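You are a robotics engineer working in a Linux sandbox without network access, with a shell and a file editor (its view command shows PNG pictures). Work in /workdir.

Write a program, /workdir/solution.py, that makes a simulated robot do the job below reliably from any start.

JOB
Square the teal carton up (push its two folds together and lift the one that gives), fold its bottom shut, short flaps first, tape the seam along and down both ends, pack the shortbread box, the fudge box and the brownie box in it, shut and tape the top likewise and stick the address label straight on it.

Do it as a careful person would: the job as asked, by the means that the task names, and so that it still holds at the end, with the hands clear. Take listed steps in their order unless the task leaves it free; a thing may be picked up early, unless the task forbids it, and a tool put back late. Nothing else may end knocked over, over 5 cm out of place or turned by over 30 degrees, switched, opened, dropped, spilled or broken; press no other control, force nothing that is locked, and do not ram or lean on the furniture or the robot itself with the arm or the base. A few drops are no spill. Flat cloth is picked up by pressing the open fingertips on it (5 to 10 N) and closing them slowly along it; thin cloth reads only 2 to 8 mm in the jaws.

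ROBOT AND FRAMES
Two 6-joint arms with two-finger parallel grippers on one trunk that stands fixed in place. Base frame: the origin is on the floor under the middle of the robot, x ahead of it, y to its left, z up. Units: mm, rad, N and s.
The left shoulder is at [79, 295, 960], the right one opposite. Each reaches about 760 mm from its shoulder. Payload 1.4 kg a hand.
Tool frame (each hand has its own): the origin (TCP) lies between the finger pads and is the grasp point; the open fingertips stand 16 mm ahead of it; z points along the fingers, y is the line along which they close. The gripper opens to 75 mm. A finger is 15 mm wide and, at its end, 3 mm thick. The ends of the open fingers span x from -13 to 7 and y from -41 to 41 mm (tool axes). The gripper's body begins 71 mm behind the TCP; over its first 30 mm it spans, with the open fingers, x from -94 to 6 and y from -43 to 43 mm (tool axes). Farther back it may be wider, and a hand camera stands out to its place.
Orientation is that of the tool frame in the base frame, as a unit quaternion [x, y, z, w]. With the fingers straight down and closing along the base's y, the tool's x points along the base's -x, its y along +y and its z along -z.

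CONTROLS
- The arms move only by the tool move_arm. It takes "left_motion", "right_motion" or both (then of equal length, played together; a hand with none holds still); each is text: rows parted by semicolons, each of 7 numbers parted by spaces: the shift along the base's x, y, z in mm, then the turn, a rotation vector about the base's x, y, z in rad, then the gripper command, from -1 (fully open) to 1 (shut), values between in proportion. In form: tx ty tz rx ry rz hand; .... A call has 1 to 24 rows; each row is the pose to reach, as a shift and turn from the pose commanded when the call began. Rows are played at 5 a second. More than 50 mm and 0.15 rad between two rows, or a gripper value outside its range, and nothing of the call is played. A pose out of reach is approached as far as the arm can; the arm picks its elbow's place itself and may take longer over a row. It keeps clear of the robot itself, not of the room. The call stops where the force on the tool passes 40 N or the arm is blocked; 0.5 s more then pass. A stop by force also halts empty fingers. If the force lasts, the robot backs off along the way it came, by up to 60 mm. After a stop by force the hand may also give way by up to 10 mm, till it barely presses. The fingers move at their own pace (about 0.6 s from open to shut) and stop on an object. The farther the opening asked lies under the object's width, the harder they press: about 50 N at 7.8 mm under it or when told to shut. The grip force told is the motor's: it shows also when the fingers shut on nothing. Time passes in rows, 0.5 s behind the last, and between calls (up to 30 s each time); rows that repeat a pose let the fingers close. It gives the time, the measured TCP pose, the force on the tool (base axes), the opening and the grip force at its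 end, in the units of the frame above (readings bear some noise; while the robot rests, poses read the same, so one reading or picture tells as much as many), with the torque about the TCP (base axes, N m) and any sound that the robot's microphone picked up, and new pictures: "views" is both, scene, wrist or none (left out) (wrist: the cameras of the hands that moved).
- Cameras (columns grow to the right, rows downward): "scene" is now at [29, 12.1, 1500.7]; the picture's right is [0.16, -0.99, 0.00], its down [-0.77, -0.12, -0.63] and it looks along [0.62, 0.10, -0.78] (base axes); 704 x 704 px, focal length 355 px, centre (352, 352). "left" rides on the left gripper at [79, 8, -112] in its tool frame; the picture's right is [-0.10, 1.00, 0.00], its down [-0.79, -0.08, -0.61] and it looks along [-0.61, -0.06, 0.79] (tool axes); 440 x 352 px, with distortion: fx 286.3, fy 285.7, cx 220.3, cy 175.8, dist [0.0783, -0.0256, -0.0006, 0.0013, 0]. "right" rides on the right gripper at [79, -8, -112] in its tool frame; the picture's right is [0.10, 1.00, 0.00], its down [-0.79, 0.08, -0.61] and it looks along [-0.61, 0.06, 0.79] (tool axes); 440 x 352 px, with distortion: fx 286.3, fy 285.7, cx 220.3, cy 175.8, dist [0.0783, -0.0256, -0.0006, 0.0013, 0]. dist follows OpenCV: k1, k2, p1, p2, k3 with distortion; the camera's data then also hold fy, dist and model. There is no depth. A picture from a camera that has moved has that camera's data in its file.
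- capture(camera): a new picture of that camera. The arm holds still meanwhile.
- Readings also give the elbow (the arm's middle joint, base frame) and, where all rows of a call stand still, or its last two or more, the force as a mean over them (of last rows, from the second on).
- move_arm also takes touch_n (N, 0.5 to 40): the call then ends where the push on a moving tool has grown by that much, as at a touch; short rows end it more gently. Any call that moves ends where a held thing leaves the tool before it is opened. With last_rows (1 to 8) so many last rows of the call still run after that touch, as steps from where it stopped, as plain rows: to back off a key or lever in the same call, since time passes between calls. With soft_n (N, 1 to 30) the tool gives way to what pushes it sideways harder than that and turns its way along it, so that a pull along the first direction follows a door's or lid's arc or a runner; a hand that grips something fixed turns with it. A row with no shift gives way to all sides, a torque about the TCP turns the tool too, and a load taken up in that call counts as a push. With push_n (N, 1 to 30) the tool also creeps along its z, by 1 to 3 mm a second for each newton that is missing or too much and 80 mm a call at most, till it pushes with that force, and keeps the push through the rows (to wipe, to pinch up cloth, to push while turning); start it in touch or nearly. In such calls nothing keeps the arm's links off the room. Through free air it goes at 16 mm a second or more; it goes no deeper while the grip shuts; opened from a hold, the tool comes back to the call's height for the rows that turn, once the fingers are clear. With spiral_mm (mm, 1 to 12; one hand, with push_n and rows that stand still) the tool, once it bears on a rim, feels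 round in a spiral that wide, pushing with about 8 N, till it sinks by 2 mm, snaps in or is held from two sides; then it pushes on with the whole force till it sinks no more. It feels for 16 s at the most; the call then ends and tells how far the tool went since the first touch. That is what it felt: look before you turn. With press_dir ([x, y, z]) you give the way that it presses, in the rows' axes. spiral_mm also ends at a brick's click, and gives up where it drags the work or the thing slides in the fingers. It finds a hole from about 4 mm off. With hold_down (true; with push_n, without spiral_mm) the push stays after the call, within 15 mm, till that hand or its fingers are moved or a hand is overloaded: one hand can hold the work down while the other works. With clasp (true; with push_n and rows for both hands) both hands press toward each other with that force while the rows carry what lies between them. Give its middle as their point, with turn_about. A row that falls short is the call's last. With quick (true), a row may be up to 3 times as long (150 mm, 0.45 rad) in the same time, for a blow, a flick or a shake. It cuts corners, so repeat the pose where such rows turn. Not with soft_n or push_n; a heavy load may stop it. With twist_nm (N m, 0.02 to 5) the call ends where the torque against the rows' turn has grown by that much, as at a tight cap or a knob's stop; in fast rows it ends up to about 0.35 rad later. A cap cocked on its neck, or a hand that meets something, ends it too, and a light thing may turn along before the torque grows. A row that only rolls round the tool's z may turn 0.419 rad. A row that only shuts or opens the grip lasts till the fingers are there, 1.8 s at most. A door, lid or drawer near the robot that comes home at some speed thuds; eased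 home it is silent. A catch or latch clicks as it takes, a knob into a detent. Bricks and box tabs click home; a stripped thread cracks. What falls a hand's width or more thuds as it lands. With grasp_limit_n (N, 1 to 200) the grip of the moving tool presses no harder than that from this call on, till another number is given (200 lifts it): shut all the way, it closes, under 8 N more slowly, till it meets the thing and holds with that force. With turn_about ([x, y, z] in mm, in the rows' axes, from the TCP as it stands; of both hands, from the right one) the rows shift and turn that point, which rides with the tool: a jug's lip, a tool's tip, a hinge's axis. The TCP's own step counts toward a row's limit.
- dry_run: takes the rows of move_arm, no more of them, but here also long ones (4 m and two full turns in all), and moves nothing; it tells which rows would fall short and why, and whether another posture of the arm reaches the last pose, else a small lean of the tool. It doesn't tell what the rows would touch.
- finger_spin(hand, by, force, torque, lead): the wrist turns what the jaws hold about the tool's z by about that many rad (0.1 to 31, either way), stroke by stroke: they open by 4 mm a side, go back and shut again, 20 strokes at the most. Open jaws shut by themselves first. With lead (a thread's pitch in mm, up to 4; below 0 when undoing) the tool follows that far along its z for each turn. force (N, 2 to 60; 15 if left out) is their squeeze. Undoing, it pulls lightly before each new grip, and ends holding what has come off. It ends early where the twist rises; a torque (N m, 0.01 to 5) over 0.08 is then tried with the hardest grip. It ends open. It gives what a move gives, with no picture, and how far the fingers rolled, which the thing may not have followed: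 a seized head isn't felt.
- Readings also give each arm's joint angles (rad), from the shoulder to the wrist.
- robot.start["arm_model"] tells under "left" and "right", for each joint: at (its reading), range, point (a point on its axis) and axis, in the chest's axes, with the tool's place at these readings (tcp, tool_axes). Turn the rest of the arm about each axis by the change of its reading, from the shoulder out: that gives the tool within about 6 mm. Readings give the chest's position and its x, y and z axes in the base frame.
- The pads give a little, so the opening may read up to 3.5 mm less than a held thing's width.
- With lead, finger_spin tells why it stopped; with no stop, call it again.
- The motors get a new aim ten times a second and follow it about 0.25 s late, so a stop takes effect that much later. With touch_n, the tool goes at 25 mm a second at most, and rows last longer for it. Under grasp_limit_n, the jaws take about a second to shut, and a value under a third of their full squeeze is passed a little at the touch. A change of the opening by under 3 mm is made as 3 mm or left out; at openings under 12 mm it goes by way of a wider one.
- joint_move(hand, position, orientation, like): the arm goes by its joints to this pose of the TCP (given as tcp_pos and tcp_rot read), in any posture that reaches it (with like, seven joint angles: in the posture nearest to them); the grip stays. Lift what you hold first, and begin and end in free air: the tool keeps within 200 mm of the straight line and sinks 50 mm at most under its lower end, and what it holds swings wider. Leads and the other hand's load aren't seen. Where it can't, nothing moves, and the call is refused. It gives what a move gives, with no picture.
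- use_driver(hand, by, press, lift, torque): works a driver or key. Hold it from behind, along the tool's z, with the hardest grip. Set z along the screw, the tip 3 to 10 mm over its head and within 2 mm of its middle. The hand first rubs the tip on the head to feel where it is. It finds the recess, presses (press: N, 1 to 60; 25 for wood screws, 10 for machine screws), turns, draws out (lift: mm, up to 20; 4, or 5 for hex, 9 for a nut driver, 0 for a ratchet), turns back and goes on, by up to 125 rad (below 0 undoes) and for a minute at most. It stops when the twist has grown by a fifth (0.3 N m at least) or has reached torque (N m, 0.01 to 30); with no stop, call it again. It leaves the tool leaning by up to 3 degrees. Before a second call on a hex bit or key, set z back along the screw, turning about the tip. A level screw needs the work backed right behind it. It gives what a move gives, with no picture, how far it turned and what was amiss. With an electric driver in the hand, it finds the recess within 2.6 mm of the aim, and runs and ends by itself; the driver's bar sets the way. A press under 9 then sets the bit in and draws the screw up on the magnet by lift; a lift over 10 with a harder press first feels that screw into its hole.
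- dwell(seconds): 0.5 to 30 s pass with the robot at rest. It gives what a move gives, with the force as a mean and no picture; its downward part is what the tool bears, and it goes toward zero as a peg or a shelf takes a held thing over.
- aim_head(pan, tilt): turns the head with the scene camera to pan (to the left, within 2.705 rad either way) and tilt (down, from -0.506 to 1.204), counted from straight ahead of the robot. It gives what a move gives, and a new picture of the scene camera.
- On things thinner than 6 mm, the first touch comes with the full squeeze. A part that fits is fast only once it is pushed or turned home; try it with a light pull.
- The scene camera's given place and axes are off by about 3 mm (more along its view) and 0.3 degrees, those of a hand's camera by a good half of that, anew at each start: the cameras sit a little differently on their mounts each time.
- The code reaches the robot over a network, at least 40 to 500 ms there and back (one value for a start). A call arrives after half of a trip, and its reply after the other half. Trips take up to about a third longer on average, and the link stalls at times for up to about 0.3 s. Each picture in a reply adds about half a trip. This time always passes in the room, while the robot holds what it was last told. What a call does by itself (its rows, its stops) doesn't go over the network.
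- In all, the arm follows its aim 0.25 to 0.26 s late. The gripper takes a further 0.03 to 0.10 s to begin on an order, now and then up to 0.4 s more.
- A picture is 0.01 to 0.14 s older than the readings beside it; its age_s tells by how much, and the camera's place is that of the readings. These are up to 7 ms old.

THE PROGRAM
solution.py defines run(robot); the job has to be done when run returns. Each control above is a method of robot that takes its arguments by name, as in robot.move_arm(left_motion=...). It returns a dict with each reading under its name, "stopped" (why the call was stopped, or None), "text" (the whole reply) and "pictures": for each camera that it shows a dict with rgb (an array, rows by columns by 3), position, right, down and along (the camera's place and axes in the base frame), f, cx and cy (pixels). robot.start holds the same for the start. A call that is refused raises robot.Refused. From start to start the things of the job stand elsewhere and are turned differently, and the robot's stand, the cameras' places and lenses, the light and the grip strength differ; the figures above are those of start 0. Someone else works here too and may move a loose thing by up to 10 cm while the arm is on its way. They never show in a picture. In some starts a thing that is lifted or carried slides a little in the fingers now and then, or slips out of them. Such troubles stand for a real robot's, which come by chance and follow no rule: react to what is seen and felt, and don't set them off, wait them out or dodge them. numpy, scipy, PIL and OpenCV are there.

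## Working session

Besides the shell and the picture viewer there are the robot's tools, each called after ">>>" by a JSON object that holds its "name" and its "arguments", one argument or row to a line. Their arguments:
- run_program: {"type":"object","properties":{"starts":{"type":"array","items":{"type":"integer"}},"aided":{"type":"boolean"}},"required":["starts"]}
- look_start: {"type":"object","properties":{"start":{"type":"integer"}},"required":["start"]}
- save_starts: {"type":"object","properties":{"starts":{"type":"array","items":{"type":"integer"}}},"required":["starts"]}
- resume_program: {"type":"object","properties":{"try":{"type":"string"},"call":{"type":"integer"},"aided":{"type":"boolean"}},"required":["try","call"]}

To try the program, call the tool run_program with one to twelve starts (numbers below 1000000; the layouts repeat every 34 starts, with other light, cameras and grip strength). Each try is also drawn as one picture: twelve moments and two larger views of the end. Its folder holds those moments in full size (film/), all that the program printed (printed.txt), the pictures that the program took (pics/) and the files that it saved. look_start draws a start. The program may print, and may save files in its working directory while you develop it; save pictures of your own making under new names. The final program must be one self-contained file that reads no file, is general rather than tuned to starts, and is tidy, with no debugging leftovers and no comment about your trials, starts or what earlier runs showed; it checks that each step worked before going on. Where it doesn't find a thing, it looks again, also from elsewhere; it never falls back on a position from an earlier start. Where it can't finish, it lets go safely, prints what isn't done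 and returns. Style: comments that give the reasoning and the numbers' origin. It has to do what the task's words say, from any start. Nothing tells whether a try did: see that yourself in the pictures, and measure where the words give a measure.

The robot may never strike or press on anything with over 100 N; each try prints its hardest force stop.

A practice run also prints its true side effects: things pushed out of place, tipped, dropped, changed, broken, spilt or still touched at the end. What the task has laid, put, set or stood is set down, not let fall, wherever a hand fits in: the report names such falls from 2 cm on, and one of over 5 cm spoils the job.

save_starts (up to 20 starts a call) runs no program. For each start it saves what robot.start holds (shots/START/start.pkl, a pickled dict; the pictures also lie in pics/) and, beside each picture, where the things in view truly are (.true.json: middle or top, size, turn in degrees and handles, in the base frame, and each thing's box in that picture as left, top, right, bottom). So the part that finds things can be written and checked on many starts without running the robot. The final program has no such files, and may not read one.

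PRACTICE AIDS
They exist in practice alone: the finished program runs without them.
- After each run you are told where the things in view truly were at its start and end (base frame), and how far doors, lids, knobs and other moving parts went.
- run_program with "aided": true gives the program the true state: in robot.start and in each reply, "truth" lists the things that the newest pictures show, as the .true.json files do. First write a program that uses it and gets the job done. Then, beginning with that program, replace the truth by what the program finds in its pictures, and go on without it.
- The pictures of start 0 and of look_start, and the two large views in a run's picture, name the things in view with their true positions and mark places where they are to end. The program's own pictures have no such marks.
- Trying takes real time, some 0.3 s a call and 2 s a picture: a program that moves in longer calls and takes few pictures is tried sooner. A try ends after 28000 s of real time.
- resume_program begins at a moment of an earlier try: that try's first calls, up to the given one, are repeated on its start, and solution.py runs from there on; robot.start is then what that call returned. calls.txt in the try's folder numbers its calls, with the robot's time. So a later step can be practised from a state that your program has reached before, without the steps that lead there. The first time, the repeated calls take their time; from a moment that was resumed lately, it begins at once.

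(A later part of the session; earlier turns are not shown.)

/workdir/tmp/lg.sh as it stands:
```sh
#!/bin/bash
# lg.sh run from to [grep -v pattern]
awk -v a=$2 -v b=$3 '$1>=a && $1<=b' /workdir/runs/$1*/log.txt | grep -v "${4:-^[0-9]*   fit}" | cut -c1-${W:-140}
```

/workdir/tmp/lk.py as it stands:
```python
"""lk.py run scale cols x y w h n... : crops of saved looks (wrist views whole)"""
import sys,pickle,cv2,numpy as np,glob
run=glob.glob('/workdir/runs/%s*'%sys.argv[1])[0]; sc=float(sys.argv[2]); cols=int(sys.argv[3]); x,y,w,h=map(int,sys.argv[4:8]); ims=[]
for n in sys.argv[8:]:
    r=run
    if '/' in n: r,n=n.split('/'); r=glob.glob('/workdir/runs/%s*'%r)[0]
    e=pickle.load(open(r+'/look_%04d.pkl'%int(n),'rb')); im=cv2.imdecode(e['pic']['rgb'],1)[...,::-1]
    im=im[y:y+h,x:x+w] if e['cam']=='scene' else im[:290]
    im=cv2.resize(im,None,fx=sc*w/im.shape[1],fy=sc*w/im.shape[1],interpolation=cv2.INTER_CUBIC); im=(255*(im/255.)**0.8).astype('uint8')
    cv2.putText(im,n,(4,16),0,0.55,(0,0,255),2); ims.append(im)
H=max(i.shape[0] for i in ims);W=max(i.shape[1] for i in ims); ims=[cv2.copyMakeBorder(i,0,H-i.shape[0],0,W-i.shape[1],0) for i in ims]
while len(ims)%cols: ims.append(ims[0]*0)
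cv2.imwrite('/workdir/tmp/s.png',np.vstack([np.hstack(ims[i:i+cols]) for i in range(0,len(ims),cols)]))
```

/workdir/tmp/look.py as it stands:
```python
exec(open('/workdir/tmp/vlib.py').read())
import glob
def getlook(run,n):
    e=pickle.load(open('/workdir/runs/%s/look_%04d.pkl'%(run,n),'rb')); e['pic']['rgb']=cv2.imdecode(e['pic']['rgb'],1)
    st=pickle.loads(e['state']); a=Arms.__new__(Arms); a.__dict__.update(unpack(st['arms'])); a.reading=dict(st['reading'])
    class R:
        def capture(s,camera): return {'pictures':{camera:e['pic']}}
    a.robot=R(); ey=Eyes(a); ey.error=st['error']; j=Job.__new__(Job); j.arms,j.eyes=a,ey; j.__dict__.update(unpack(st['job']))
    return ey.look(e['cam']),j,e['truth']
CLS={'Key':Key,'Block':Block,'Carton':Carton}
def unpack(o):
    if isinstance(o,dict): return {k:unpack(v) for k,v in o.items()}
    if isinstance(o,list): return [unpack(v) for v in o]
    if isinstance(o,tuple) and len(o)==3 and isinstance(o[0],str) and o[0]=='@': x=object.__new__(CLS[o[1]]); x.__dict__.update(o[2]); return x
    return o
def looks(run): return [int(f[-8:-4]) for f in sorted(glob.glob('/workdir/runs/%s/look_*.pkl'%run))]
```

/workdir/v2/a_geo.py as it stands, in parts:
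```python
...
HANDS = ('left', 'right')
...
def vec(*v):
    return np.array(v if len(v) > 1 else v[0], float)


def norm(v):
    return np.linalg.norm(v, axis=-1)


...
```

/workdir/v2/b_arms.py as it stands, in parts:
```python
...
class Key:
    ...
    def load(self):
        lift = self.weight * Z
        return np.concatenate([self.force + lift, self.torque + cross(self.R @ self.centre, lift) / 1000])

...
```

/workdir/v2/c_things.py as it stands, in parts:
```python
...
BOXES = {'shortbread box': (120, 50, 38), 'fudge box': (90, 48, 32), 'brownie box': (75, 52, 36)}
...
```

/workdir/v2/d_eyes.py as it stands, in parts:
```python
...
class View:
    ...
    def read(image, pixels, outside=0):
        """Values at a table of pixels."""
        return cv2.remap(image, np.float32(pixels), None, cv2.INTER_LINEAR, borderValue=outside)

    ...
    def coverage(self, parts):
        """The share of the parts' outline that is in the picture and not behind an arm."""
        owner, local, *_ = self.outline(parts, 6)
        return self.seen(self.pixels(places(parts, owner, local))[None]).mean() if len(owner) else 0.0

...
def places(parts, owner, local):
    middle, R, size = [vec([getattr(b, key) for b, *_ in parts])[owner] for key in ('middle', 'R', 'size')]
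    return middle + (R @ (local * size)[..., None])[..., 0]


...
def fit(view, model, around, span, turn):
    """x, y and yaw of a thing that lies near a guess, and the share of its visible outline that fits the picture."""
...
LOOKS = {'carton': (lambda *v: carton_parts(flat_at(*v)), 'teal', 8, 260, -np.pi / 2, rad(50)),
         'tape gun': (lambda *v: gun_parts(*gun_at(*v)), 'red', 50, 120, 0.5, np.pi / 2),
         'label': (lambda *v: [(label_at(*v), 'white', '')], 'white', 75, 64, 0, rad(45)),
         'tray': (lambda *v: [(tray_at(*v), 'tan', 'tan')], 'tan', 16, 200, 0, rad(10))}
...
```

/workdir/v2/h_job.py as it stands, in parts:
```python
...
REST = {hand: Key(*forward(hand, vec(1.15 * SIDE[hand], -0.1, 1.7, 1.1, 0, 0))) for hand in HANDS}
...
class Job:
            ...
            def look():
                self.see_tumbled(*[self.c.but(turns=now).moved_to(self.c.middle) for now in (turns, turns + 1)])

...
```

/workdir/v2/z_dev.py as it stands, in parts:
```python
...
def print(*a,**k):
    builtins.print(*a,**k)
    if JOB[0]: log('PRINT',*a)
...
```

```bash
cd /workdir; python3 tmp/lk.py 084_start24 1 3 0 0 440 352 81 88 94; python3 - <<'E'
exec(open('/workdir/tmp/look.py').read())
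for n in (79,81,88,92):
    v,job,T=getlook('084_start24',n)
    print(n,[(k,np.round(T[k]['centre']).tolist(),round(T[k]['yaw']),T[k].get('tilt')) for k in T if 'box' in k])
    print({k:np.round(v,2).tolist() for k,v in job.places.items()})
E
```

```text
79 [('shortbread box', [374.0, 136.0, 759.0], 106, 0), ('fudge box', [483.0, 241.0, 756.0], 157, 0), ('brownie box', [641.0, -105.0, 758.0], -86, 0)]
{'tray': [506.93, 400.25, 0.01], 'label': [593.44, 183.34, -0.03], 'shortbread box': [334.22, 216.66, -1.34], 'fudge box': [481.35, 232.19, -0.42], 'brownie box': [639.38, -115.55, -1.51], 'tape gun': [505.69, -441.74, 0.05]}
81 [('shortbread box', [374.0, 136.0, 759.0], 106, 0), ('fudge box', [483.0, 241.0, 756.0], 157, 0), ('brownie box', [641.0, -105.0, 758.0], -86, 0)]
{'tray': [506.93, 400.25, 0.01], 'label': [593.44, 183.34, -0.03], 'shortbread box': [334.22, 216.66, -1.34], 'fudge box': [481.35, 232.19, -0.42], 'brownie box': [639.38, -115.55, -1.51], 'tape gun': [505.69, -441.74, 0.05]}
88 [('shortbread box', [371.0, 128.0, 759.0], 102, 0), ('fudge box', [483.0, 241.0, 756.0], 157, 0), ('brownie box', [428.0, 128.0, 779.0], 167, 34)]
{'tray': [506.93, 400.25, 0.01], 'label': [593.44, 183.34, -0.03], 'shortbread box': [334.22, 216.66, -1.34], 'fudge box': [481.35, 232.19, -0.42], 'brownie box': [428.0, 118.26, 2.79], 'tape gun': [505.69, -441.74, 0.05]}
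92 [('shortbread box', [370.0, 127.0, 759.0], 101, 0), ('fudge box', [483.0, 241.0, 756.0], 157, 0), ('brownie box', [432.0, 122.0, 779.0], 169, 42)]
{'tray': [506.93, 400.25, 0.01], 'label': [593.44, 183.34, -0.03], 'shortbread box': [334.22, 216.66, -1.34], 'fudge box': [481.35, 232.19, -0.42], 'tape gun': [505.69, -441.74, 0.05]}
```

View /workdir/tmp/s.png

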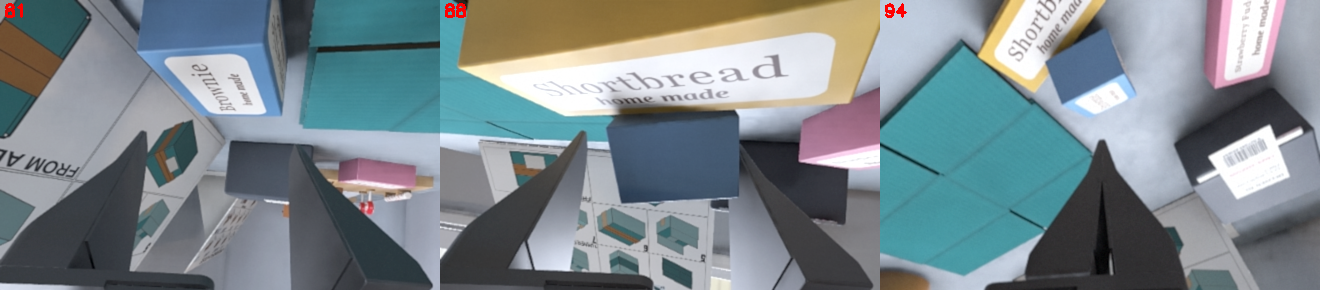

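```bash
cd /workdir; grep -n "locate" runs/084_start24/log.txt | head -8; cat tmp/trk.py; python3 tmp/trk.py 084_start24 084_start13 084_start11 084_start8 | cut -c1-220 | head -70
```

```text
5:32 locate label 593,183,-2 true 593,195,815,0
7:38 locate shortbread box 334,217,-77 true 335,226,759,105,0
9:43 locate fudge box 481,232,-24 true 483,241,756,157,0
12:49 locate brownie box 639,-116,-87 true 641,-105,758,-86,0
14:53 locate tape gun 506,-442,3 true 510,-428,769,5
33:131 locate brownie box 445,104,-11 true 432,122,779,169,42
215:377 locate shortbread box 374,121,-80 true 370,127,759,101,0
228:390 locate shortbread box 382,122,-62 true 377,128,759,120,0
import pickle,glob,sys
# trk.py RUN... : where things that should stay put moved
for r in sys.argv[1:]:
    last={}
    for f in sorted(glob.glob('/workdir/runs/%s*/look_*.pkl'%r)):
        T=pickle.load(open(f,'rb'))['truth']
        for k,t in T.items():
            if k.startswith('teal') or k.endswith(' box') or 'gun' in k or 'centre' not in t: continue
            p=t['centre']
            if k in last and len([1 for o in T if o==k])==1 and 2<max(abs(a-b) for a,b in zip(p,last[k][1])) and 'lolli' not in k and 'roof' not in k: print(r,k,last[k][0],last[k][1],'->',f[-8:-4],p)
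            last[k]=f[-8:-4],p
084_start13 biscuit holder 0056 [410.0, 258.0, 755.0] -> 0059 [410.0, 802.0, 750.0]
084_start13 biscuit holder 0059 [410.0, 802.0, 750.0] -> 0061 [410.0, 258.0, 755.0]
084_start13 biscuit holder 0065 [410.0, 258.0, 755.0] -> 0068 [410.0, 802.0, 750.0]
084_start13 biscuit holder 0068 [410.0, 802.0, 750.0] -> 0087 [410.0, 258.0, 755.0]
084_start13 biscuit holder 0087 [410.0, 258.0, 755.0] -> 0091 [410.0, 802.0, 750.0]
084_start13 biscuit holder 0126 [410.0, 802.0, 750.0] -> 0128 [410.0, 258.0, 755.0]
084_start13 biscuit holder 0145 [410.0, 258.0, 755.0] -> 0153 [410.0, 802.0, 750.0]
084_start13 biscuit holder 0154 [410.0, 802.0, 750.0] -> 0157 [410.0, 258.0, 755.0]
084_start13 biscuit holder 0157 [410.0, 258.0, 755.0] -> 0176 [410.0, 802.0, 750.0]
084_start13 carton leaflet 0157 [690.0, -230.0, 873.0] -> 0247 [742.0, -220.0, 873.0]
084_start13 peppermint stick 0392 [301.0, 258.0, 772.0] -> 0397 [294.0, 284.0, 772.0]
084_start11 carton leaflet 0120 [700.0, -104.0, 873.0] -> 0237 [717.0, -98.0, 873.0]
084_start11 address label 0562 [509.0, 215.0, 815.0] -> 0576 [449.0, -132.0, 845.0]
084_start8 address label 0558 [643.0, 95.0, 815.0] -> 0573 [456.0, -151.0, 845.0]
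```

```bash
cd /workdir; cat v2/d_eyes.py
```

```text
# ------------------------------------------------------------------ vision
# A thing is a list of parts: (block, colour of its two z faces, colour of its other faces).
# It is found by laying that model over the picture and drawing its outline onto the colour edges.

# Hue and its spread (degrees) and the saturation that counts in full, measured after white balance.
COLOURS = {'teal': (180, 28, 0.3), 'yellow': (47, 18, 0.3), 'pink': (335, 30, 0.14), 'blue': (211, 28, 0.2),
           'red': (2, 20, 0.3), 'tan': (29, 20, 0.25)}


def project(lens, eye, R, points):
    fx, fy, cx, cy, (k1, k2, p1, p2, k3) = lens
    local = (points - eye) @ R
    u, v = np.moveaxis(local[..., :2] / np.maximum(local[..., 2:], 1), -1, 0)
    r2 = np.minimum(u * u + v * v, 1.5)
    gain = 1 + r2 * (k1 + r2 * (k2 + r2 * k3))
    return np.stack([fx * (u * gain + 2 * p1 * u * v + p2 * (r2 + 2 * u * u)) + cx,
                     fy * (v * gain + 2 * p2 * u * v + p1 * (r2 + 2 * v * v)) + cy], -1)


def first_hit(eye, rays, parts):
    """The colour that each ray meets first ('' for none), how many ray lengths away, and on which part."""
    R = vec([b.R for b, *_ in parts])
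    start = vec([(eye - b.middle) @ b.R for b, *_ in parts])[:, None]
    half = vec([b.size / 2 for b, *_ in parts])[:, None]
    along = rays @ R + 1e-12
    enter, leave = (-np.sign(along) * half - start) / along, (np.sign(along) * half - start) / along
    depth = np.where((enter.max(2) < leave.min(2)) & (enter.max(2) > 0), enter.max(2), np.inf)
    nearest, each = depth.argmin(0), np.arange(len(rays))
    colours = np.array([part[1:] for part in parts], 'U8')[nearest, 1 * (enter[nearest, each].argmax(1) != 2)]
    return np.where(np.isfinite(depth.min(0)), colours, ''), depth.min(0), nearest


class View:
    """A picture with its camera's corrected place; hidden marks the pixels that the arms cover."""

    def __init__(self, picture, eye, R):
        self.eye, self.R = eye, R
        # The given centre counts from the picture's corner, the array from its first pixel's middle.
        self.lens = (picture['f'], picture.get('fy', picture['f']), picture['cx'] - 0.5, picture['cy'] - 0.5, picture.get('dist', [0] * 5))
        rgb = cv2.GaussianBlur(np.float32(picture['rgb']), (0, 0), 0.6)
        # The table, the fingers and the walls are grey: they give the white balance.
        sample = rgb[::4, ::4].reshape(-1, 3)
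        grey = sample[(np.ptp(sample, axis=1) < 0.25 * sample.max(1)) & (sample.min(1) > 60) & (sample.max(1) < 245)]
        cast = np.median(grey / grey.mean(1, keepdims=True), 0) if len(grey) > 100 else np.ones(3)
        # Highlights are squeezed toward pure white whatever the cast, so they are spread out again first.
        self.rgb = np.float32(np.stack([np.interp(rgb[..., i], (0, 190, 235, 255), (0, 190 / k, 245 / k ** 0.6, 300)) for i, k in enumerate(cast)], -1))
        self.hidden = np.zeros(rgb.shape[:2], np.uint8)
        self.maps = {}

    def pixels(self, points):
        return project(self.lens, self.eye, self.R, points)

    def hide_balls(self, centres, radii):
        depth = (centres - self.eye) @ self.R[:, 2]
        for centre, radius, d in zip(centres, radii, depth):
            if d > radius + 20:
                size = self.lens[0] * (radius + 8) * norm(centre - self.eye) / d ** 2
                cv2.circle(self.hidden, tuple(np.int32(self.pixels(centre)).tolist()), int(size), 1, -1)

    def hide_hull(self, points):
        hull = cv2.convexHull(np.int32(self.pixels(points)))
        cv2.fillConvexPoly(self.hidden, hull, 1)
        cv2.polylines(self.hidden, [hull], True, 1, 9)

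    def map(self, colour):
        """For each pixel, how much it looks like the colour (0 to 1) and how much light of that colour it has."""
        if colour not in self.maps:
            r, g, b = cv2.split(self.rgb)
            across, up, bright = r - (g + b) / 2, 0.866 * (g - b), (r + g + b) / 3
            strength = np.hypot(across, up) / (bright + 15)
            if colour == 'white':
                like = np.clip(1.5 - strength / 0.16, 0, 1) * np.clip(bright / 255, 0, 1) ** 2
                light = np.minimum(np.minimum(r, g), b) ** 3 / 255 ** 2  # the feeder under the label is nearly as bright
            else:
                hue, spread, full = COLOURS[colour]
                off = wrap(np.degrees(np.arctan2(up, across)) - hue, 360) / spread
                like = np.clip(1.5 - 1.5 * off ** 2, 0, 1) * np.clip(1.4 * strength / full - 0.4, 0, 1)
                light = across * np.cos(rad(hue)) + up * np.sin(rad(hue))
            self.maps[colour] = np.float32(like), np.float32(np.maximum(light, 0))
        return self.maps[colour]

    @staticmethod
    def read(image, pixels, outside=0):
        """Values at a table of pixels."""
        return cv2.remap(image, np.float32(pixels), None, cv2.INTER_LINEAR, borderValue=outside)

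    def seen(self, pixels):
        return self.read(self.hidden, pixels, 1) == 0

    def outline(self, parts, spacing):
        """Points on the parts' edges, about so many pixels apart, that border on one of the colours.

        Gives for each its part, its place in that part, the way out of the colour (3D, one pixel long) and the colour.
        """
        owner, local, along = [], [], []
        for i, (block, *_) in enumerate(parts):
            scale = self.lens[0] / norm(block.middle - self.eye)
            for k in range(3):
                count = int(round(block.size[k] * scale / spacing))
                shares = (np.arange(count) + 0.5) / max(count, 1) - 0.5
                points = [np.roll([s, a, b], k) for s in shares for a in (-0.5, 0.5) for b in (-0.5, 0.5)]
                owner, local, along = owner + [i] * len(points), local + points, along + [block.R[:, k]] * len(points)
        owner, local = np.array(owner, int), vec(local).reshape(-1, 3)
        rays = places(parts, owner, local) - self.eye
        out = unit(np.cross(vec(along).reshape(-1, 3), rays)) * norm(rays)[:, None] / self.lens[0]
        (plus, d1, _), (minus, d2, _) = [first_hit(self.eye, rays + s * 0.05 * out, parts) for s in (1, -1)]
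        on_top = abs(np.minimum(d1, d2) - 1) < 0.002
        found = []
        for sign, inner, outer in ((1, minus, plus), (-1, plus, minus)):
            # Narrow gaps don't show, and narrow strips of a part mostly lie in the shade.
            within, _, part = first_hit(self.eye, rays - sign * 5 * unit(out), parts)
            beyond = first_hit(self.eye, rays + sign * 2.5 * out, parts)[0]
            keep = on_top & (inner != '') & (inner != outer) & (within == inner) & (part == owner) & (beyond != inner)
            found.append((owner[keep], local[keep], sign * out[keep], inner[keep]))
        return [np.concatenate(column) for column in zip(*found)]

    def edges(self, parts, reach, spacing=6):
        """Where the outline's points are in the picture, looking so many pixels to both sides.

        Gives part, place, normal, the pixel found, and whether one was.
        """
        owner, local, out, colour = self.outline(parts, spacing)
        points = places(parts, owner, local)
        here = self.pixels(points)
        normal = unit(self.pixels(points + out) - here)
        steps = np.arange(-reach - 3, reach + 3.1, 0.5)
        lines = here[:, None] + steps[:, None] * normal[:, None]
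        keep = self.seen(lines)[:, len(steps) // 2 - 6:len(steps) // 2 + 7].all(1) if len(lines) else np.zeros(0, bool)
        owner, local, normal, here, lines, colour = [v[keep] for v in (owner, local, normal, here, lines, colour)]
        if not len(lines):
            return owner, local, normal, here, np.zeros(0, bool)
        like, light = np.zeros((2,) + lines.shape[:2])
        for name in set(colour):
            like[colour == name], light[colour == name] = [self.read(m, lines[colour == name]) for m in self.map(name)]

        def mean(values, side):
            return sum(values[:, 6 + side * k:len(steps) - 6 + side * k] for k in (1, 2, 3, 4)) / 4
        drop = mean(like, -1) * (mean(light, -1) - mean(light, 1)) / (mean(light, -1) + 15)
        drop = drop * self.seen(lines + 3 * normal[:, None])[:, 6:-6]
        best = np.argmax(drop * (1 - 0.3 * abs(steps[6:-6]) / reach), 1)
        # To a fraction of a pixel, the edge is the centre of the light's fall nearby.
        around = best[:, None] + np.arange(1, 11)
        fall = np.minimum(np.diff(np.take_along_axis(light, around, 1), axis=1), 0) ** 2 + 1e-6
        shift = (fall * (steps[around[:, 1:]] - 0.25)).sum(1) / fall.sum(1)
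        return owner, local, normal, here + shift[:, None] * normal, drop[np.arange(len(best)), best] > 0.15

    def likeness(self, parts, moves, grain=1.0):
        """How well the picture shows the parts' outline, for each of the moves (functions of points)."""
        owner, local, out, colour = self.outline(parts, 8 * grain)
        points, total, count = places(parts, owner, local), 0, 0
        for name in set(colour):
            like = cv2.GaussianBlur(self.map(name)[0], (0, 0), 1.2 * grain)
            inner, outer = [self.pixels(moves((points + s * grain * out)[colour == name])) for s in (-1.5, 3.5)]
            seen = self.seen(inner) & self.seen(outer)
            total = total + (seen * (self.read(like, inner) - self.read(like, outer))).sum(1)
            count = count + seen.sum(1)
        return total / np.maximum(count, 0.6 * len(points) + 1)

    def coverage(self, parts):
        """The share of the parts' outline that is in the picture and not behind an arm."""
        owner, local, *_ = self.outline(parts, 6)
        return self.seen(self.pixels(places(parts, owner, local))[None]).mean() if len(owner) else 0.0

    def amount(self, colour, points):
        """How much the visible ones of these points look like the colour."""
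        pixels = self.pixels(vec(points).reshape(1, -1, 3))
        seen = self.seen(pixels)
        return (self.read(self.map(colour)[0], pixels) * seen).sum() / max(seen.sum(), 1)


def places(parts, owner, local):
    middle, R, size = [vec([getattr(b, key) for b, *_ in parts])[owner] for key in ('middle', 'R', 'size')]
    return middle + (R @ (local * size)[..., None])[..., 0]


def refine(views, stage, first, doubt, reaches, grain=0.5, start=None):
    """The numbers that lay the model best over the pictures, and for each the share of its outline that is there.

    stage(x) gives the parts, and may place the views' cameras; doubt tells how well the first guess is known.
    """
    first, doubt = vec(first), vec(doubt)
    x = vec(first if start is None else start)
    for reach in reaches:
        parts = stage(x)
        edges = [view.edges(parts, reach) for view in views]

        def misses(x):
            parts = stage(x)
            return np.concatenate([((view.pixels(places(parts, owner, local)) - pixel) * normal).sum(1)
                                   for view, (owner, local, normal, pixel, _) in zip(views, edges)])
        miss, found = misses(x), np.concatenate([e[4] for e in edges])
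        slope = np.column_stack([(misses(x + 0.001 * d) - miss) * 1000 for d in np.diag(doubt)])
        step = np.zeros(len(x))
        for scale in np.geomspace(reach, max(grain, reach / 4), 6):
            weight = found / (1 + ((miss + slope @ step) / scale) ** 2) / (3 * grain) ** 2  # neighbours err alike
            step = -np.linalg.solve(slope.T * weight @ slope + np.eye(len(x)), slope.T * weight @ miss + (x - first) / doubt)
        x = x + step * doubt
    good = np.split(found & (abs(misses(x)) < 2.4 * grain), np.cumsum([len(e[4]) for e in edges])[:-1])
    return x, vec([g.sum() / max(len(g), 12) for g in good])


def search(view, model, around, span, turn, grain):
    """The likeliest x, y and yaw for model(x, y, yaw), within span (mm) and turn (rad) of a guess: one for each range of yaws."""
    middle = vec(*around[:2], TABLE)
    pace = 2.5 * grain * norm(middle - view.eye) / view.lens[0]
    size = max(norm(b.corners()[:, :2] - around[:2]).max() for b, *_ in model(*around))
    line = np.linspace(-span, span, 2 * int(span / pace) + 1)
    shifts = vec([[x, y, 0] for x in line for y in line])
    yaws = around[2] + np.linspace(-turn, turn, 2 * int(turn * size / pace) + 1)
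    found = []
    for group in np.array_split(yaws, min(len(yaws), 1 + int(6 * turn))):  # the outline hardly changes within a third of a radian
        parts = model(*around[:2], group.mean())
        for yaws in np.array_split(group, 1 + len(group) * len(shifts) // 20000):
            turns = spin(2, group.mean() - yaws)
            like = view.likeness(parts, lambda p: (((p - middle) @ turns)[:, None] + middle + shifts[:, None]).reshape(-1, *p.shape), grain)
            like = like - np.tile(0.02 * (norm(shifts) / span) ** 2, len(yaws))  # where the picture leaves it open, the guess holds
            i, j = divmod(np.argmax(like), len(shifts))
            found.append((np.max(like), *(around[:2] + shifts[j, :2]), yaws[i]))
    return vec(sorted(found, reverse=True))[:, 1:]


def spots(view, colour, height, size, edge):
    """Where on the table, at that height, a colour stands out most within a square of the size."""
    x, y = np.meshgrid(np.arange(edge - 20, edge + DEPTH + 20, 4.0), np.arange(-720, 560, 4.0), indexing='ij')
    pixels = view.pixels(np.stack([x, y, np.full_like(x, TABLE + height)], -1))
    like = view.read(view.map(colour)[0], pixels) * view.seen(pixels)
    amount = cv2.blur(like, (size // 4,) * 2, borderType=cv2.BORDER_CONSTANT)
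    amount = cv2.GaussianBlur(amount - cv2.blur(like, (size // 2,) * 2, borderType=cv2.BORDER_REPLICATE), (0, 0), size / 24)
    found = []
    while len(found) < 4 and amount.max() > 0.015:
        i = np.unravel_index(amount.argmax(), x.shape)
        found.append((x[i], y[i]))
        amount[np.hypot(x - x[i], y - y[i]) < 0.8 * size] = 0
    return found


def fit(view, model, around, span, turn):
    """x, y and yaw of a thing that lies near a guess, and the share of its visible outline that fits the picture."""
    grain = max(1, 1.5 * view.lens[0] / norm(vec(*around[:2], TABLE) - view.eye))  # no finer than 1.5 mm

    def stage(v):  # a flat view also shows by how much its camera's height is off
        return [(block.placed(v[3] * Z, np.eye(3)), *colours) for block, *colours in model(*v[:3])]
    found = [refine([view], stage, np.r_[first, 0], (10, 10, 0.2, 1.5), np.int32(grain * vec(5, 3, 2.4)), 0.6 * grain)
             for first in search(view, model, vec(around), span, turn, grain)[:4]]
    x, shares = max(found, key=lambda fitted: fitted[1][0])
    return x[:3], shares[0]


def table_edge(view):
    """The x of the table's front edge, where the dark floor gives way to the light top."""
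    x, y = np.meshgrid(np.arange(170, 480, 2.0), np.arange(-450, 450, 6.0), indexing='ij')
    light = view.read(view.rgb.max(2), view.pixels(np.stack([x, y, np.full_like(x, TABLE)], -1)))
    profile = np.median(light, 1)
    return x[3 + np.argmax(profile[6:] / (profile[:-6] + 30)), 0]


def mount(hand):
    """A hand camera's place and axes in the tool's axes, from the fingertips, as the robot's data give them."""
    place = vec(79, 7.9 * SIDE[hand], -128.3)
    along = vec(0, 0, -25.6) - place
    return place, axes(along, x=cross(along, Z))


FINGER = vec([[x, y, -back] for back, x0 in ((0, -8), (22, -25), (70, -92)) for x in (x0, 7) for y in (0, 3 + 0.29 * back)])
LIMB_BALLS = vec([[0, 0, z, 62] for z in (0, 70, 140, 210)])  # the upper arm


class Eyes:
    """The three cameras. The scene camera's head is aimed once, so that its error stays the same."""

    def __init__(self, arms):
        self.arms = arms
        self.error = {camera: np.zeros(6) for camera in ('scene',) + HANDS}  # of each one's place and axes

    def place(self, view):
        (eye, R), error = view.given, self.error[view.camera]
        if view.camera != 'scene':
            tip, tool = forward(view.camera, view.joints + self.arms.zero[view.camera])
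            place, turn = mount(view.camera)
            eye, R = tip + tool @ place, tool @ turn
        view.eye, view.R = eye + R @ error[:3], R @ from_vector(error[3:])

    def look(self, camera='scene'):
        arms = self.arms
        picture = arms.note(arms.robot.capture(camera=camera))['pictures'][camera]
        view = View(picture, vec(picture['position']), axes(vec(picture['along']), x=vec(picture['right'])))
        view.camera, view.given = camera, (view.eye, view.R)
        view.joints = None if camera == 'scene' else arms.read_joints(camera)
        self.place(view)
        for hand in HANDS:
            q, width = arms.joints(hand), arms.opening(hand)
            (top, upper), _, _, (tip, R) = links(hand, q)
            for side in (-1, 1):
                if camera in (hand, 'scene') or (tip - view.eye) @ view.R[:, 2] > 110:
                    view.hide_hull(tip + ((FINGER + width / 2 * Y) * (1, side, 1)) @ R.T)
            if hand == camera:
                view.hidden[266:] = 1  # the gripper's body
            else:
                view.hide_balls(arm_balls(hand, q[None], vec([width]))[0], RADII)
                view.hide_balls(top + LIMB_BALLS[:, :3] @ upper.T, LIMB_BALLS[:, 3])
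        return view

    def calibrate(self, views, flat):
        """The joints' zero errors and the cameras', from pictures of the flat carton."""
        errors = *self.error.values(), *self.arms.zero.values()

        def stage(x):
            for error, value in zip(errors, x[3:].reshape(5, 6)):
                error[:] = value
            for view in views:
                self.place(view)
            return carton_parts(flat.but(x=x[0], y=x[1], yaw=x[2]))
        camera, joints = np.r_[2, 2, 3, rad([0.25] * 3)], rad([1, 1, 1, 2.5, 2.5, 3.5])
        doubt = np.r_[20, 20, 0.05, camera, 0.6 * camera, 0.6 * camera, joints, joints]
        first = np.r_[flat.x, flat.y, flat.yaw, np.zeros(30)]
        x, shares = refine(views, stage, first, doubt, (40, 30, 20, 12, 8, 6, 5), 1.5, first + np.r_[0, 0, 0, np.ravel(errors)])
        stage(x)
        return flat.but(x=x[0], y=x[1], yaw=x[2]), shares


def look_key(hand, at, turn, dip, distance, roll, width=0.0):
    """A hand's camera looks at a point: over the shut fingers, or between the open ones."""
    sight = heading(azimuth(at - shoulder(hand)) + turn, dip)
    R = axes(sight, x=-Z) @ spin(2, roll) @ spin(1, rad(37.7 if width else 21))
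    return Key(at - distance * sight - R @ mount(hand)[0], R, width)


def plan_look(at, distance, blocks, screens, avoid):
    """The hand and key for a steep view of a point, past the screens, and from elsewhere than the places to avoid."""
    def margins(hand, v):
        key = look_key(hand, at, *v)
        eye = key.p + key.R @ mount(hand)[0]
        free = min([b.distance(np.linspace(at, eye, 8)[1:]).min() for b in screens], default=99)
        anew = min([norm(unit(eye - at) - unit(other - at)) for other in avoid], default=1)
        return np.r_[rate({hand: [key]}, blocks, spare=0) - 10, 35 * v[1], 35 + (distance - v[2]) / 4, free - 25, 10 + 40 * anew]
    firsts = [(0, 0.8), (0, 1.2)] + [(-0.8, 0.9), (0.8, 0.9)] * bool(avoid)
    choices = [(hand, [*first, distance, 0], [-1.2, 0.6, distance - 20, -1.5], [1.2, 1.5, distance + 80, 1.5]) for hand in HANDS for first in firsts]
    hand, v, _ = best_of(margins, choices, 50, 2)
    return hand, look_key(hand, at, *v)


def calibration_keys(hand, flat, blocks, near):
    """Views of the flat carton, whole or of its corners, from postures that differ as much as may be."""
    rng = np.random.default_rng(0)
    points = [flat.middle + near * flat.R @ vec(*rng.choice((-1, 1), 2) * (150, 95), 0) for _ in range(300)]
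    ways = rng.uniform([-1.2, 0.65, 200 if near else 300, -1.9], [1.2, 1.45, 240 if near else 380, 1.9], (300, 4))
    keys = [look_key(hand, at, *way, 75) for at, way in zip(points, ways)]
    q, _, room = solve(hand, keys)
    good = [i for i in np.flatnonzero(room > 0.2) if rate({hand: [keys[i]]}, blocks, spare=0).min() > 20]
    chosen = [good[np.argmin(norm(q[good] - q[good].mean(0)))]]
    while len(chosen) < 4:
        chosen.append(good[np.argmax(cdist(q[good], q[chosen]).min(1))])
    return [keys[i] for i in chosen]


def carton_parts(c):
    return [(block, 'teal', '') for block in c.blocks()]


def disc(middle, radius, height):
    """A wheel about z, as six spokes."""
    return [Block(middle, spin(2, a), (1.97 * radius, 0.53 * radius, height)) for a in np.arange(6) * np.pi / 6]


GUN_PARTS = ([(HANDLE, 'red', 'red')] + [(b, 'red', 'red') for b in disc((-113, 58, 2), 36, 50)]
             + [(b, 'tan', '') for b in disc((-113, 58, 0), 55, 48)])


def gun_parts(roller, G):
    return [(block.placed(roller, G), *colours) for block, *colours in GUN_PARTS]


# What is looked for on the table: its model, its colour with the height and width at which that lies, and how it may be turned.
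LOOKS = {'carton': (lambda *v: carton_parts(flat_at(*v)), 'teal', 8, 260, -np.pi / 2, rad(50)),
         'tape gun': (lambda *v: gun_parts(*gun_at(*v)), 'red', 50, 120, 0.5, np.pi / 2),
         'label': (lambda *v: [(label_at(*v), 'white', '')], 'white', 75, 64, 0, rad(45)),
         'tray': (lambda *v: [(tray_at(*v), 'tan', 'tan')], 'tan', 16, 200, 0, rad(10))}
for box, paint in zip(BOXES, ('yellow', 'pink', 'blue')):
    LOOKS[box] = (lambda *v, box=box, paint=paint: [(box_at(box, *v), paint, paint)], paint, 25, 80, 0, np.pi / 2)


def handle_parts(*place):
    """From close by only the gun's handle is to be trusted: the roll's face may mirror the light."""
    return gun_parts(*gun_at(*place))[:1]


def find(view, name, edge):
    """Places on the table where a thing may lie, the likeliest first, each with the share of its whole outline that fits."""
    model, colour, height, size, yaw, turn = LOOKS[name]
    found = [fit(view, model, (*spot, yaw), 0.2 * size + 15, turn) for spot in spots(view, colour, height, size, edge)]
    found = [(place, share * view.coverage(model(*place))) for place, share in found]
    return sorted([f for f in found if f[1] > 0.2], key=lambda f: -f[1])


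def fit_carton(view, c, span, turn):
    """The carton near where it is thought to be, with the angles of the flaps that stand up.

    Until its short flaps are folded, it may spring back out of square.
    """
    flaps = [name for name, angle in c.flaps.items() if c.turns % 2 and name[0] == upper_end(c) and angle < rad(65)]

    def state(x, y, yaw, shear=c.shear, *angles):
        return c.but(yaw=yaw, shear=shear, flaps={**c.flaps, **dict(zip(flaps, angles))}).moved_to(vec(x, y))
    place = search(view, lambda *v: carton_parts(state(*v)), vec(*c.middle[:2], c.yaw), span, turn, 1.5)[0]
    x, shares = refine([view], lambda v: carton_parts(state(*v)), np.r_[place, c.shear, [c.flaps[name] for name in flaps]],
                       np.r_[10, 10, 0.1, 0.1 if (BOTTOM, 'left') in flaps else 1e-4, [0.12] * len(flaps)], (7, 5, 3, 2), 0.6)
    return state(*x), shares[0]
```

```bash
cd /workdir; cat > tmp/jump.py <<'E'
import pickle,glob,sys,re
for r in sorted(glob.glob('/workdir/runs/*')):
    if sys.argv[1:] and not any(a in r for a in sys.argv[1:]): continue
    fs=sorted(glob.glob(r+'/look_*.pkl'))
    if len(fs)<10: continue
    try: m=pickle.load(open(r+'/mark_1.pkl','rb'))[0]
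    except Exception: m=None
    if m is None: continue
    last={}; out=[]
    for f in fs:
        n=int(f[-8:-4])
        if n>m: break
        T=pickle.load(open(f,'rb'))['truth']
        for k,t in T.items():
            if not(k=='teal carton' or k.endswith(' box') or 'gun' in k or 'label' in k or 'feeder' in k) or 'centre' not in t: continue
            p=t['centre']
            if k in last and 8<max(abs(a-b) for a,b in zip(p,last[k][1])): out.append('%s %d-%d %s>%s'%(k,last[k][0],n,[round(x) for x in last[k][1][:2]],[round(x) for x in p[:2]]))
            last[k]=n,p
    print(r[14:],m,*out)
E
python3 tmp/jump.py; grep -h -i "moved\|someone" runs/08[14]*/printed.txt | head; ls runs/084_start24 | grep -v look_ | head -30
```

```text
076_start11 71
076_start24 76
076_start8 76
077_start11 75
077_start13 89
077_start24 78
077_start8 77
079_start11 75
079_start13 157
079_start24 77
079_start8 75
081_start11 78
081_start13 103 fudge box 82-85 [404, -41]>[351, -22]
081_start24 78
081_start8 76
084_start11 88
084_start13 126
084_start24 79 shortbread box 53-56 [335, 226]>[374, 136]
084_start8 110
trying again: the fudge box has moved
trying again: the fudge box has moved
trying again: the fudge box has moved
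trying again: the brownie box has moved
trying again: the brownie box has moved
trying again: the carton has moved
trying again: the carton has moved
trying again: the carton has moved
TROUBLE Trouble('the carton has moved') [('fold', 2129), ('bend', 2093), ('grip_flap', 2073), ('carton_unmoved', 1831)]
trying again: the carton has moved
calls.txt
film
film.png
log.txt
mark_1.pkl
mark_2.pkl
mark_3.pkl
mark_4.pkl
mark_5.pkl
mark_6.pkl
mark_7.pkl
pics
printed.txt
solution.py
```

```bash
cd /workdir; cat tmp/look.py; cat > tmp/w1.py <<'E'
import os; os.environ['OMP_NUM_THREADS']='1'
exec(open('/workdir/tmp/look.py').read())
import time,sys
for run in sys.argv[1:]:
    for n in looks(run):
        v,job,T=getlook(run,n)
        if v.camera!='scene' or not job.places or job.gun_home is None: continue
        if any(norm(job.arms.goal[h].p-REST[h].p)>1 for h in HANDS): continue
        out=[]; t0=time.time()
        for name in job.places:
            if name not in (*BOXES,'tape gun'): continue
            model=LOOKS[name][0]; here=job.places[name]
            place,share=fit(v,model,here,10,0.1); s='%s %.2f'%(name[:3],share)
            if share<0.6:
                there,better=fit(v,model,here,110,0.5); better*=v.coverage(model(*there))
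                s+='>%.2f@%d'%(better,norm((there-here)[:2]))
            if name in T and norm(vec(T[name]['centre'][:2])-here[:2])>20: s+='!MOVED'
            out.append(s)
        print(run[-7:],n,*out,'%.1fs'%(time.time()-t0))
E
(python3 tmp/w1.py 084_start24 084_start13 > tmp/o1.txt 2>&1 &  python3 tmp/w1.py 084_start11 084_start8 > tmp/o2.txt 2>&1; wait); grep -h ">\|MOVED\|Error" tmp/o1.txt tmp/o2.txt | cut -c1-130 | awk 'NR%2==1' | head -70; wc -l tmp/o1.txt tmp/o2.txt
```

```text
exec(open('/workdir/tmp/vlib.py').read())
import glob
def getlook(run,n):
    e=pickle.load(open('/workdir/runs/%s/look_%04d.pkl'%(run,n),'rb')); e['pic']['rgb']=cv2.imdecode(e['pic']['rgb'],1)
    st=pickle.loads(e['state']); a=Arms.__new__(Arms); a.__dict__.update(unpack(st['arms'])); a.reading=dict(st['reading'])
    class R:
        def capture(s,camera): return {'pictures':{camera:e['pic']}}
    a.robot=R(); ey=Eyes(a); ey.error=st['error']; j=Job.__new__(Job); j.arms,j.eyes=a,ey; j.__dict__.update(unpack(st['job']))
    return ey.look(e['cam']),j,e['truth']
CLS={'Key':Key,'Block':Block,'Carton':Carton}
def unpack(o):
    if isinstance(o,dict): return {k:unpack(v) for k,v in o.items()}
    if isinstance(o,list): return [unpack(v) for v in o]
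    if isinstance(o,tuple) and len(o)==3 and isinstance(o[0],str) and o[0]=='@': x=object.__new__(CLS[o[1]]); x.__dict__.update(o[2]); return x
    return o
def looks(run): return [int(f[-8:-4]) for f in sorted(glob.glob('/workdir/runs/%s/look_*.pkl'%run))]
start24 92 sho 0.08>0.96@102!MOVED fud 1.00 tap 1.00 0.2s
start24 156 sho 0.08>0.96@102!MOVED fud 1.00 tap 0.94 bro 0.56>0.50@12!MOVED 0.2s
start24 186 sho 0.08>0.96@102!MOVED fud 1.00 tap 0.97 bro 0.50>0.50@13!MOVED 0.2s
start24 223 sho 0.08>0.96@102!MOVED fud 1.00 tap 0.94 bro 0.50>0.50@13!MOVED 0.2s
start24 246 sho 0.08>0.96@102!MOVED fud 1.00 tap 1.00 bro 0.50>0.50@12!MOVED 0.2s
start24 271 sho 0.08>0.96@102!MOVED fud 1.00 tap 0.94 bro 0.56>0.56@12!MOVED 0.2s
start24 343 sho 0.08>0.96@102!MOVED fud 1.00 tap 0.92 bro 0.50>0.50@13!MOVED 0.2s
start24 360 sho 0.08>0.96@102!MOVED fud 1.00 tap 0.92 bro 0.56>0.50@13!MOVED 0.2s
start24 373 sho 0.08>0.96@102!MOVED fud 1.00 tap 0.88 bro 0.50>0.50@12!MOVED 0.2s
start24 386 fud 1.00 tap 0.88 bro 0.33>0.78@33!MOVED sho 0.96 0.2s
start24 411 fud 1.00 tap 0.88 bro 0.39>1.00@31!MOVED 0.2s
start24 441 tap 0.92 bro 0.39>1.00@31!MOVED 0.1s
start13 154 sho 0.75 fud 0.42>0.21@1 bro 0.40>0.40@4 tap 0.70 0.2s
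start13 195 sho 0.79 fud 0.33>0.19@5 bro 0.85 tap 0.70 0.2s
start13 219 sho 0.75 fud 0.42>0.23@2 bro 0.75 tap 0.73 0.2s
start13 260 sho 0.83 fud 0.42>0.23@2 bro 0.70 tap 0.70 0.2s
start13 279 sho 0.83 fud 0.33>0.21@1 bro 0.90 tap 0.70 0.2s
start13 352 sho 0.75 fud 0.33>0.21@1 bro 0.85 tap 0.81 0.2s
start13 370 sho 0.79 fud 0.33>0.28@1 bro 0.85 tap 0.81 0.2s
start13 387 sho 0.62 fud 0.33>0.28@1 bro 1.00 tap 0.78 0.2s
start13 397 sho 0.75 fud 0.33>0.21@1 bro 0.45>0.50@4 tap 0.81 0.2s
start11 116 sho 1.00 fud 0.53>0.61@12 bro 0.75 tap 0.88 0.2s
start11 138 sho 1.00 fud 0.53>0.56@13 bro 0.70 tap 0.90 0.2s
start11 168 sho 1.00 fud 0.59>0.73@7 bro 0.65 tap 0.92 0.2s
start11 196 sho 1.00 fud 0.53>0.64@7 bro 0.70 tap 0.90 0.2s
start11 293 sho 0.96 fud 0.59>0.59@12 bro 0.65 tap 0.90 0.2s
start11 310 sho 1.00 fud 0.59>0.64@7 bro 0.75 tap 0.90 0.2s
start11 338 fud 0.53>0.55@13 bro 0.70 tap 0.90 0.2s
_start8 138 fud 0.30>0.35@2 bro 0.62 tap 0.72 0.1s
_start8 170 fud 0.35>0.35@2 tap 0.69 sho 1.00 bro 0.72 0.2s
_start8 209 fud 0.35>0.45@1 tap 0.69 sho 1.00 bro 0.61 0.2s
_start8 233 fud 0.35>0.40@1 tap 0.67 sho 1.00 bro 0.72 0.2s
_start8 261 fud 0.35>0.45@1 tap 0.69 sho 1.00 bro 0.50>0.72@0 0.2s
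_start8 365 fud 0.60 tap 0.85 sho 1.00 bro 0.50>0.78@0 0.2s
  52 tmp/o1.txt
  59 tmp/o2.txt
 111 total
```

```bash
cd /workdir; W=120 tmp/lg.sh 084_start11 221 281 XXX | cut -c1-130; W=120 tmp/lg.sh 084_start8 500 546 XXX | grep roll | cut -c1-100
```

```text
221   carton 30 0.94 472,-85 y-46 t1 s85 f39,90,44,90 true 476,-82 y-46 t1 s85 f39,90,44,90
221 ===== 4 tape the bottom 607.1
221 TAKE_GUN
221 PIVOT_GUN
221    plan_pivot 71,73,83,125,40
223   fit right 20 403,-378,2 1.00 0.65
223 again right tape gun 403,-378,2 true 400,-380,769,1
223    plan_pivot 71,74,83,125,40
225   hold tape gun 21.8
231   fit right 20 368,-422,50 0.92 1.00
231 again right tape gun 368,-422,50 true 371,-427,769,50
233   hold tape gun 21.8
234   hold tape gun 21.8
237 grip (array([-2.48,  0.92, -0.04]), array([0.69]))
237 SHUT_LONG
241   carton 20 0.91 470,-82 y-45 t1 s85 f90,90,90,90 true 475,-82 y-47 t1 s90 f90,90,90,90
241   seam tip -19,9,-5 34.2 33.5
241 RUN_TAPE
242   roll -135,-50,85 -138,-2,-48
243   roll -126,-50,85 -126,-1,-47
244   roll -120,-50,85 -117,1,-49  rip
245   roll -117,-25,85 -118,0,-27
246   roll -117,-2,85 -118,0,-5  rip
247   roll -118,-2,85 -122,0,-2
248   roll -117,18,85 -115,0,17
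249   roll -101,18,86 -101,-1,19
250   roll -101,12,86 -103,1,12  rip
251   roll -101,12,86 -103,1,12
252   roll -75,12,95 -80,0,12  rip
253   roll -45,12,105 -45,1,13  rip
254    plan_steady 50,76,160,30,46,66,10,208,110,116,43,35
257   roll 0,12,118 2,0,13  rip, rip
258   roll 40,12,132 40,0,13  rip
259   roll 75,12,146 76,2,12  rip
260   roll 99,12,146 100,-1,13  rip
261   roll 101,15,146 102,0,16
262   roll 127,15,146 131,0,14
263   roll 127,-2,146 130,-2,-1
264   roll 123,-2,146 119,3,-2  rip
265   roll 119,-2,146 118,2,-1
266   roll 119,-24,146 118,-3,-23  rip
267   roll 119,-47,146 118,-2,-45  rip
268   roll 119,-47,138 118,-1,-48
269    ! None heard: snap
269   roll 119,-47,130 118,0,-48  snap
270   roll 129,-50,138 131,0,-52
271   roll 160,-50,138 163,0,-53
272   roll 160,60,110 162,-1,61
273   roll -200,70,80 -202,-3,73
275 PUT_GUN
281   carton 30 0.88 471,-81 y-44 t1 s85 f90,90,90,90 true 474,-79 y-44 t1 s85 f90,90,90,90
281 ===== 5 turn the carton over 734.7
281 LAY_DOWN
281    plan_lay_down 37,31,79,32,88,33,39,106,17,86,144,32
507   roll -135,-50,85 -133,5,-54
508   roll -126,-50,85 -128,1,-51
509   roll -120,-50,85 -123,1,-48  rip
510   roll -123,-25,85 -123,2,-30  rip
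511   roll -123,-2,85 -124,1,-6
512   roll -124,-2,85 -127,1,-5
513   roll -123,18,85 -122,-2,17
514   roll -107,18,86 -107,-2,18
515   roll -107,12,86 -109,0,10  rip
516   roll -107,12,86 -108,1,10
517   roll -75,12,95 -79,3,10  rip
518   roll -45,12,105 -45,0,11  rip, rip
522   roll 0,12,118 0,3,12  rip, rip
523   roll 40,12,132 37,2,12  rip, rip
524   roll 75,12,146 73,0,12  rip
525   roll 93,12,146 92,0,12  rip
526   roll 95,15,146 96,-3,17
527   roll 121,15,146 123,0,15
528   roll 121,-2,146 122,0,1
529   roll 117,-2,146 112,3,1  rip
530   roll 111,-2,146 101,-1,10  rip
531   roll 111,-24,146 101,-16,9
532   roll 111,-47,146 105,-16,7
533   roll 111,-47,138 104,-15,7
534   roll 111,-47,130 109,8,-28  rip, snap
535   roll 121,-50,138 124,21,-58
536   roll 160,-50,138 160,10,-59
537   roll 160,60,110 162,1,51
538   roll -200,70,80 -196,1,64
```

```bash
cd /workdir; grep -h " grip (" runs/0[78]*/log.txt | cut -c1-80; grep -H " ! " runs/0[78]*/log.txt | grep -v "None heard" | cut -c6-170 | tail -20; grep -h "seam tip" runs/0[78]*/log.txt
```

```text
256 grip (array([-0.49,  2.57, -0.03]), array([0.8]))
218 grip (array([-2.17,  1.07, -0.04]), array([0.87]))
209 grip (array([ 1.59,  1.7 , -0.  ]), array([0.77]))
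217 grip (array([-2.58,  0.53, -0.02]), array([0.78]))
211 grip (array([-1.24,  0.55, -0.01]), array([0.52]))
483 grip (array([-0.59,  1.54, -0.01]), array([0.81]))
237 grip (array([-2.48,  0.92, -0.04]), array([0.69]))
508 grip (array([-0.99,  1.59, -0.02]), array([0.88]))
308 grip (array([-1.41,  1.01, -0.04]), array([0.67]))
287 grip (array([-5.7 , -0.45, -0.09]), array([0.68]))
290 grip (array([-4.02,  0.66, -0.08]), array([0.9]))
502 grip (array([-5.15, -1.06, -0.06]), array([0.67]))
076_start8/log.txt:115    ! stopped in row 4 (left hand): the held thing left the tool; the commanded pose is now the measured one
076_start8/log.txt:141    ! stopped in row 15 (right hand): the force on the tool passed its limit at 40 N (the readings are from after the stop); the commanded pose
077_start24/log.txt:98    ! stopped in row 4 (left hand): the held thing left the tool; the commanded pose is now the measured one
077_start24/log.txt:374    ! stopped in row 22 (right hand): the force on the tool passed its limit at 56 N (the readings are from after the stop); the commanded pos
077_start8/log.txt:83    ! stopped in row 5 (right hand): the held thing left the tool; the commanded pose is now the measured one
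079_start8/log.txt:95    ! stopped in row 6 (right hand): the force on the tool passed its limit at 60 N (the readings are from after the stop); the commanded pose i
079_start8/log.txt:131    ! stopped in row 5 (right hand): the force on the tool passed its limit at 40 N (the readings are from after the stop); the commanded pose 
082_start11/log.txt:500    ! stopped in row 8 (left hand): the held thing left the tool; the commanded pose is now the measured one
084_start8/log.txt:133    ! stopped in row 4 (left hand): the held thing left the tool; the commanded pose is now the measured one
241   seam tip -19,9,-5 34.2 33.5
512   seam tip -13,9,-4 34.4 33.5
312   seam tip -16,10,-6 33.9 33.5
291   seam tip -13,14,-6 34.4 33.5
294   seam tip -15,11,-6 34.7 33.5
506   seam tip -16,10,-6 33.9 33.5
```

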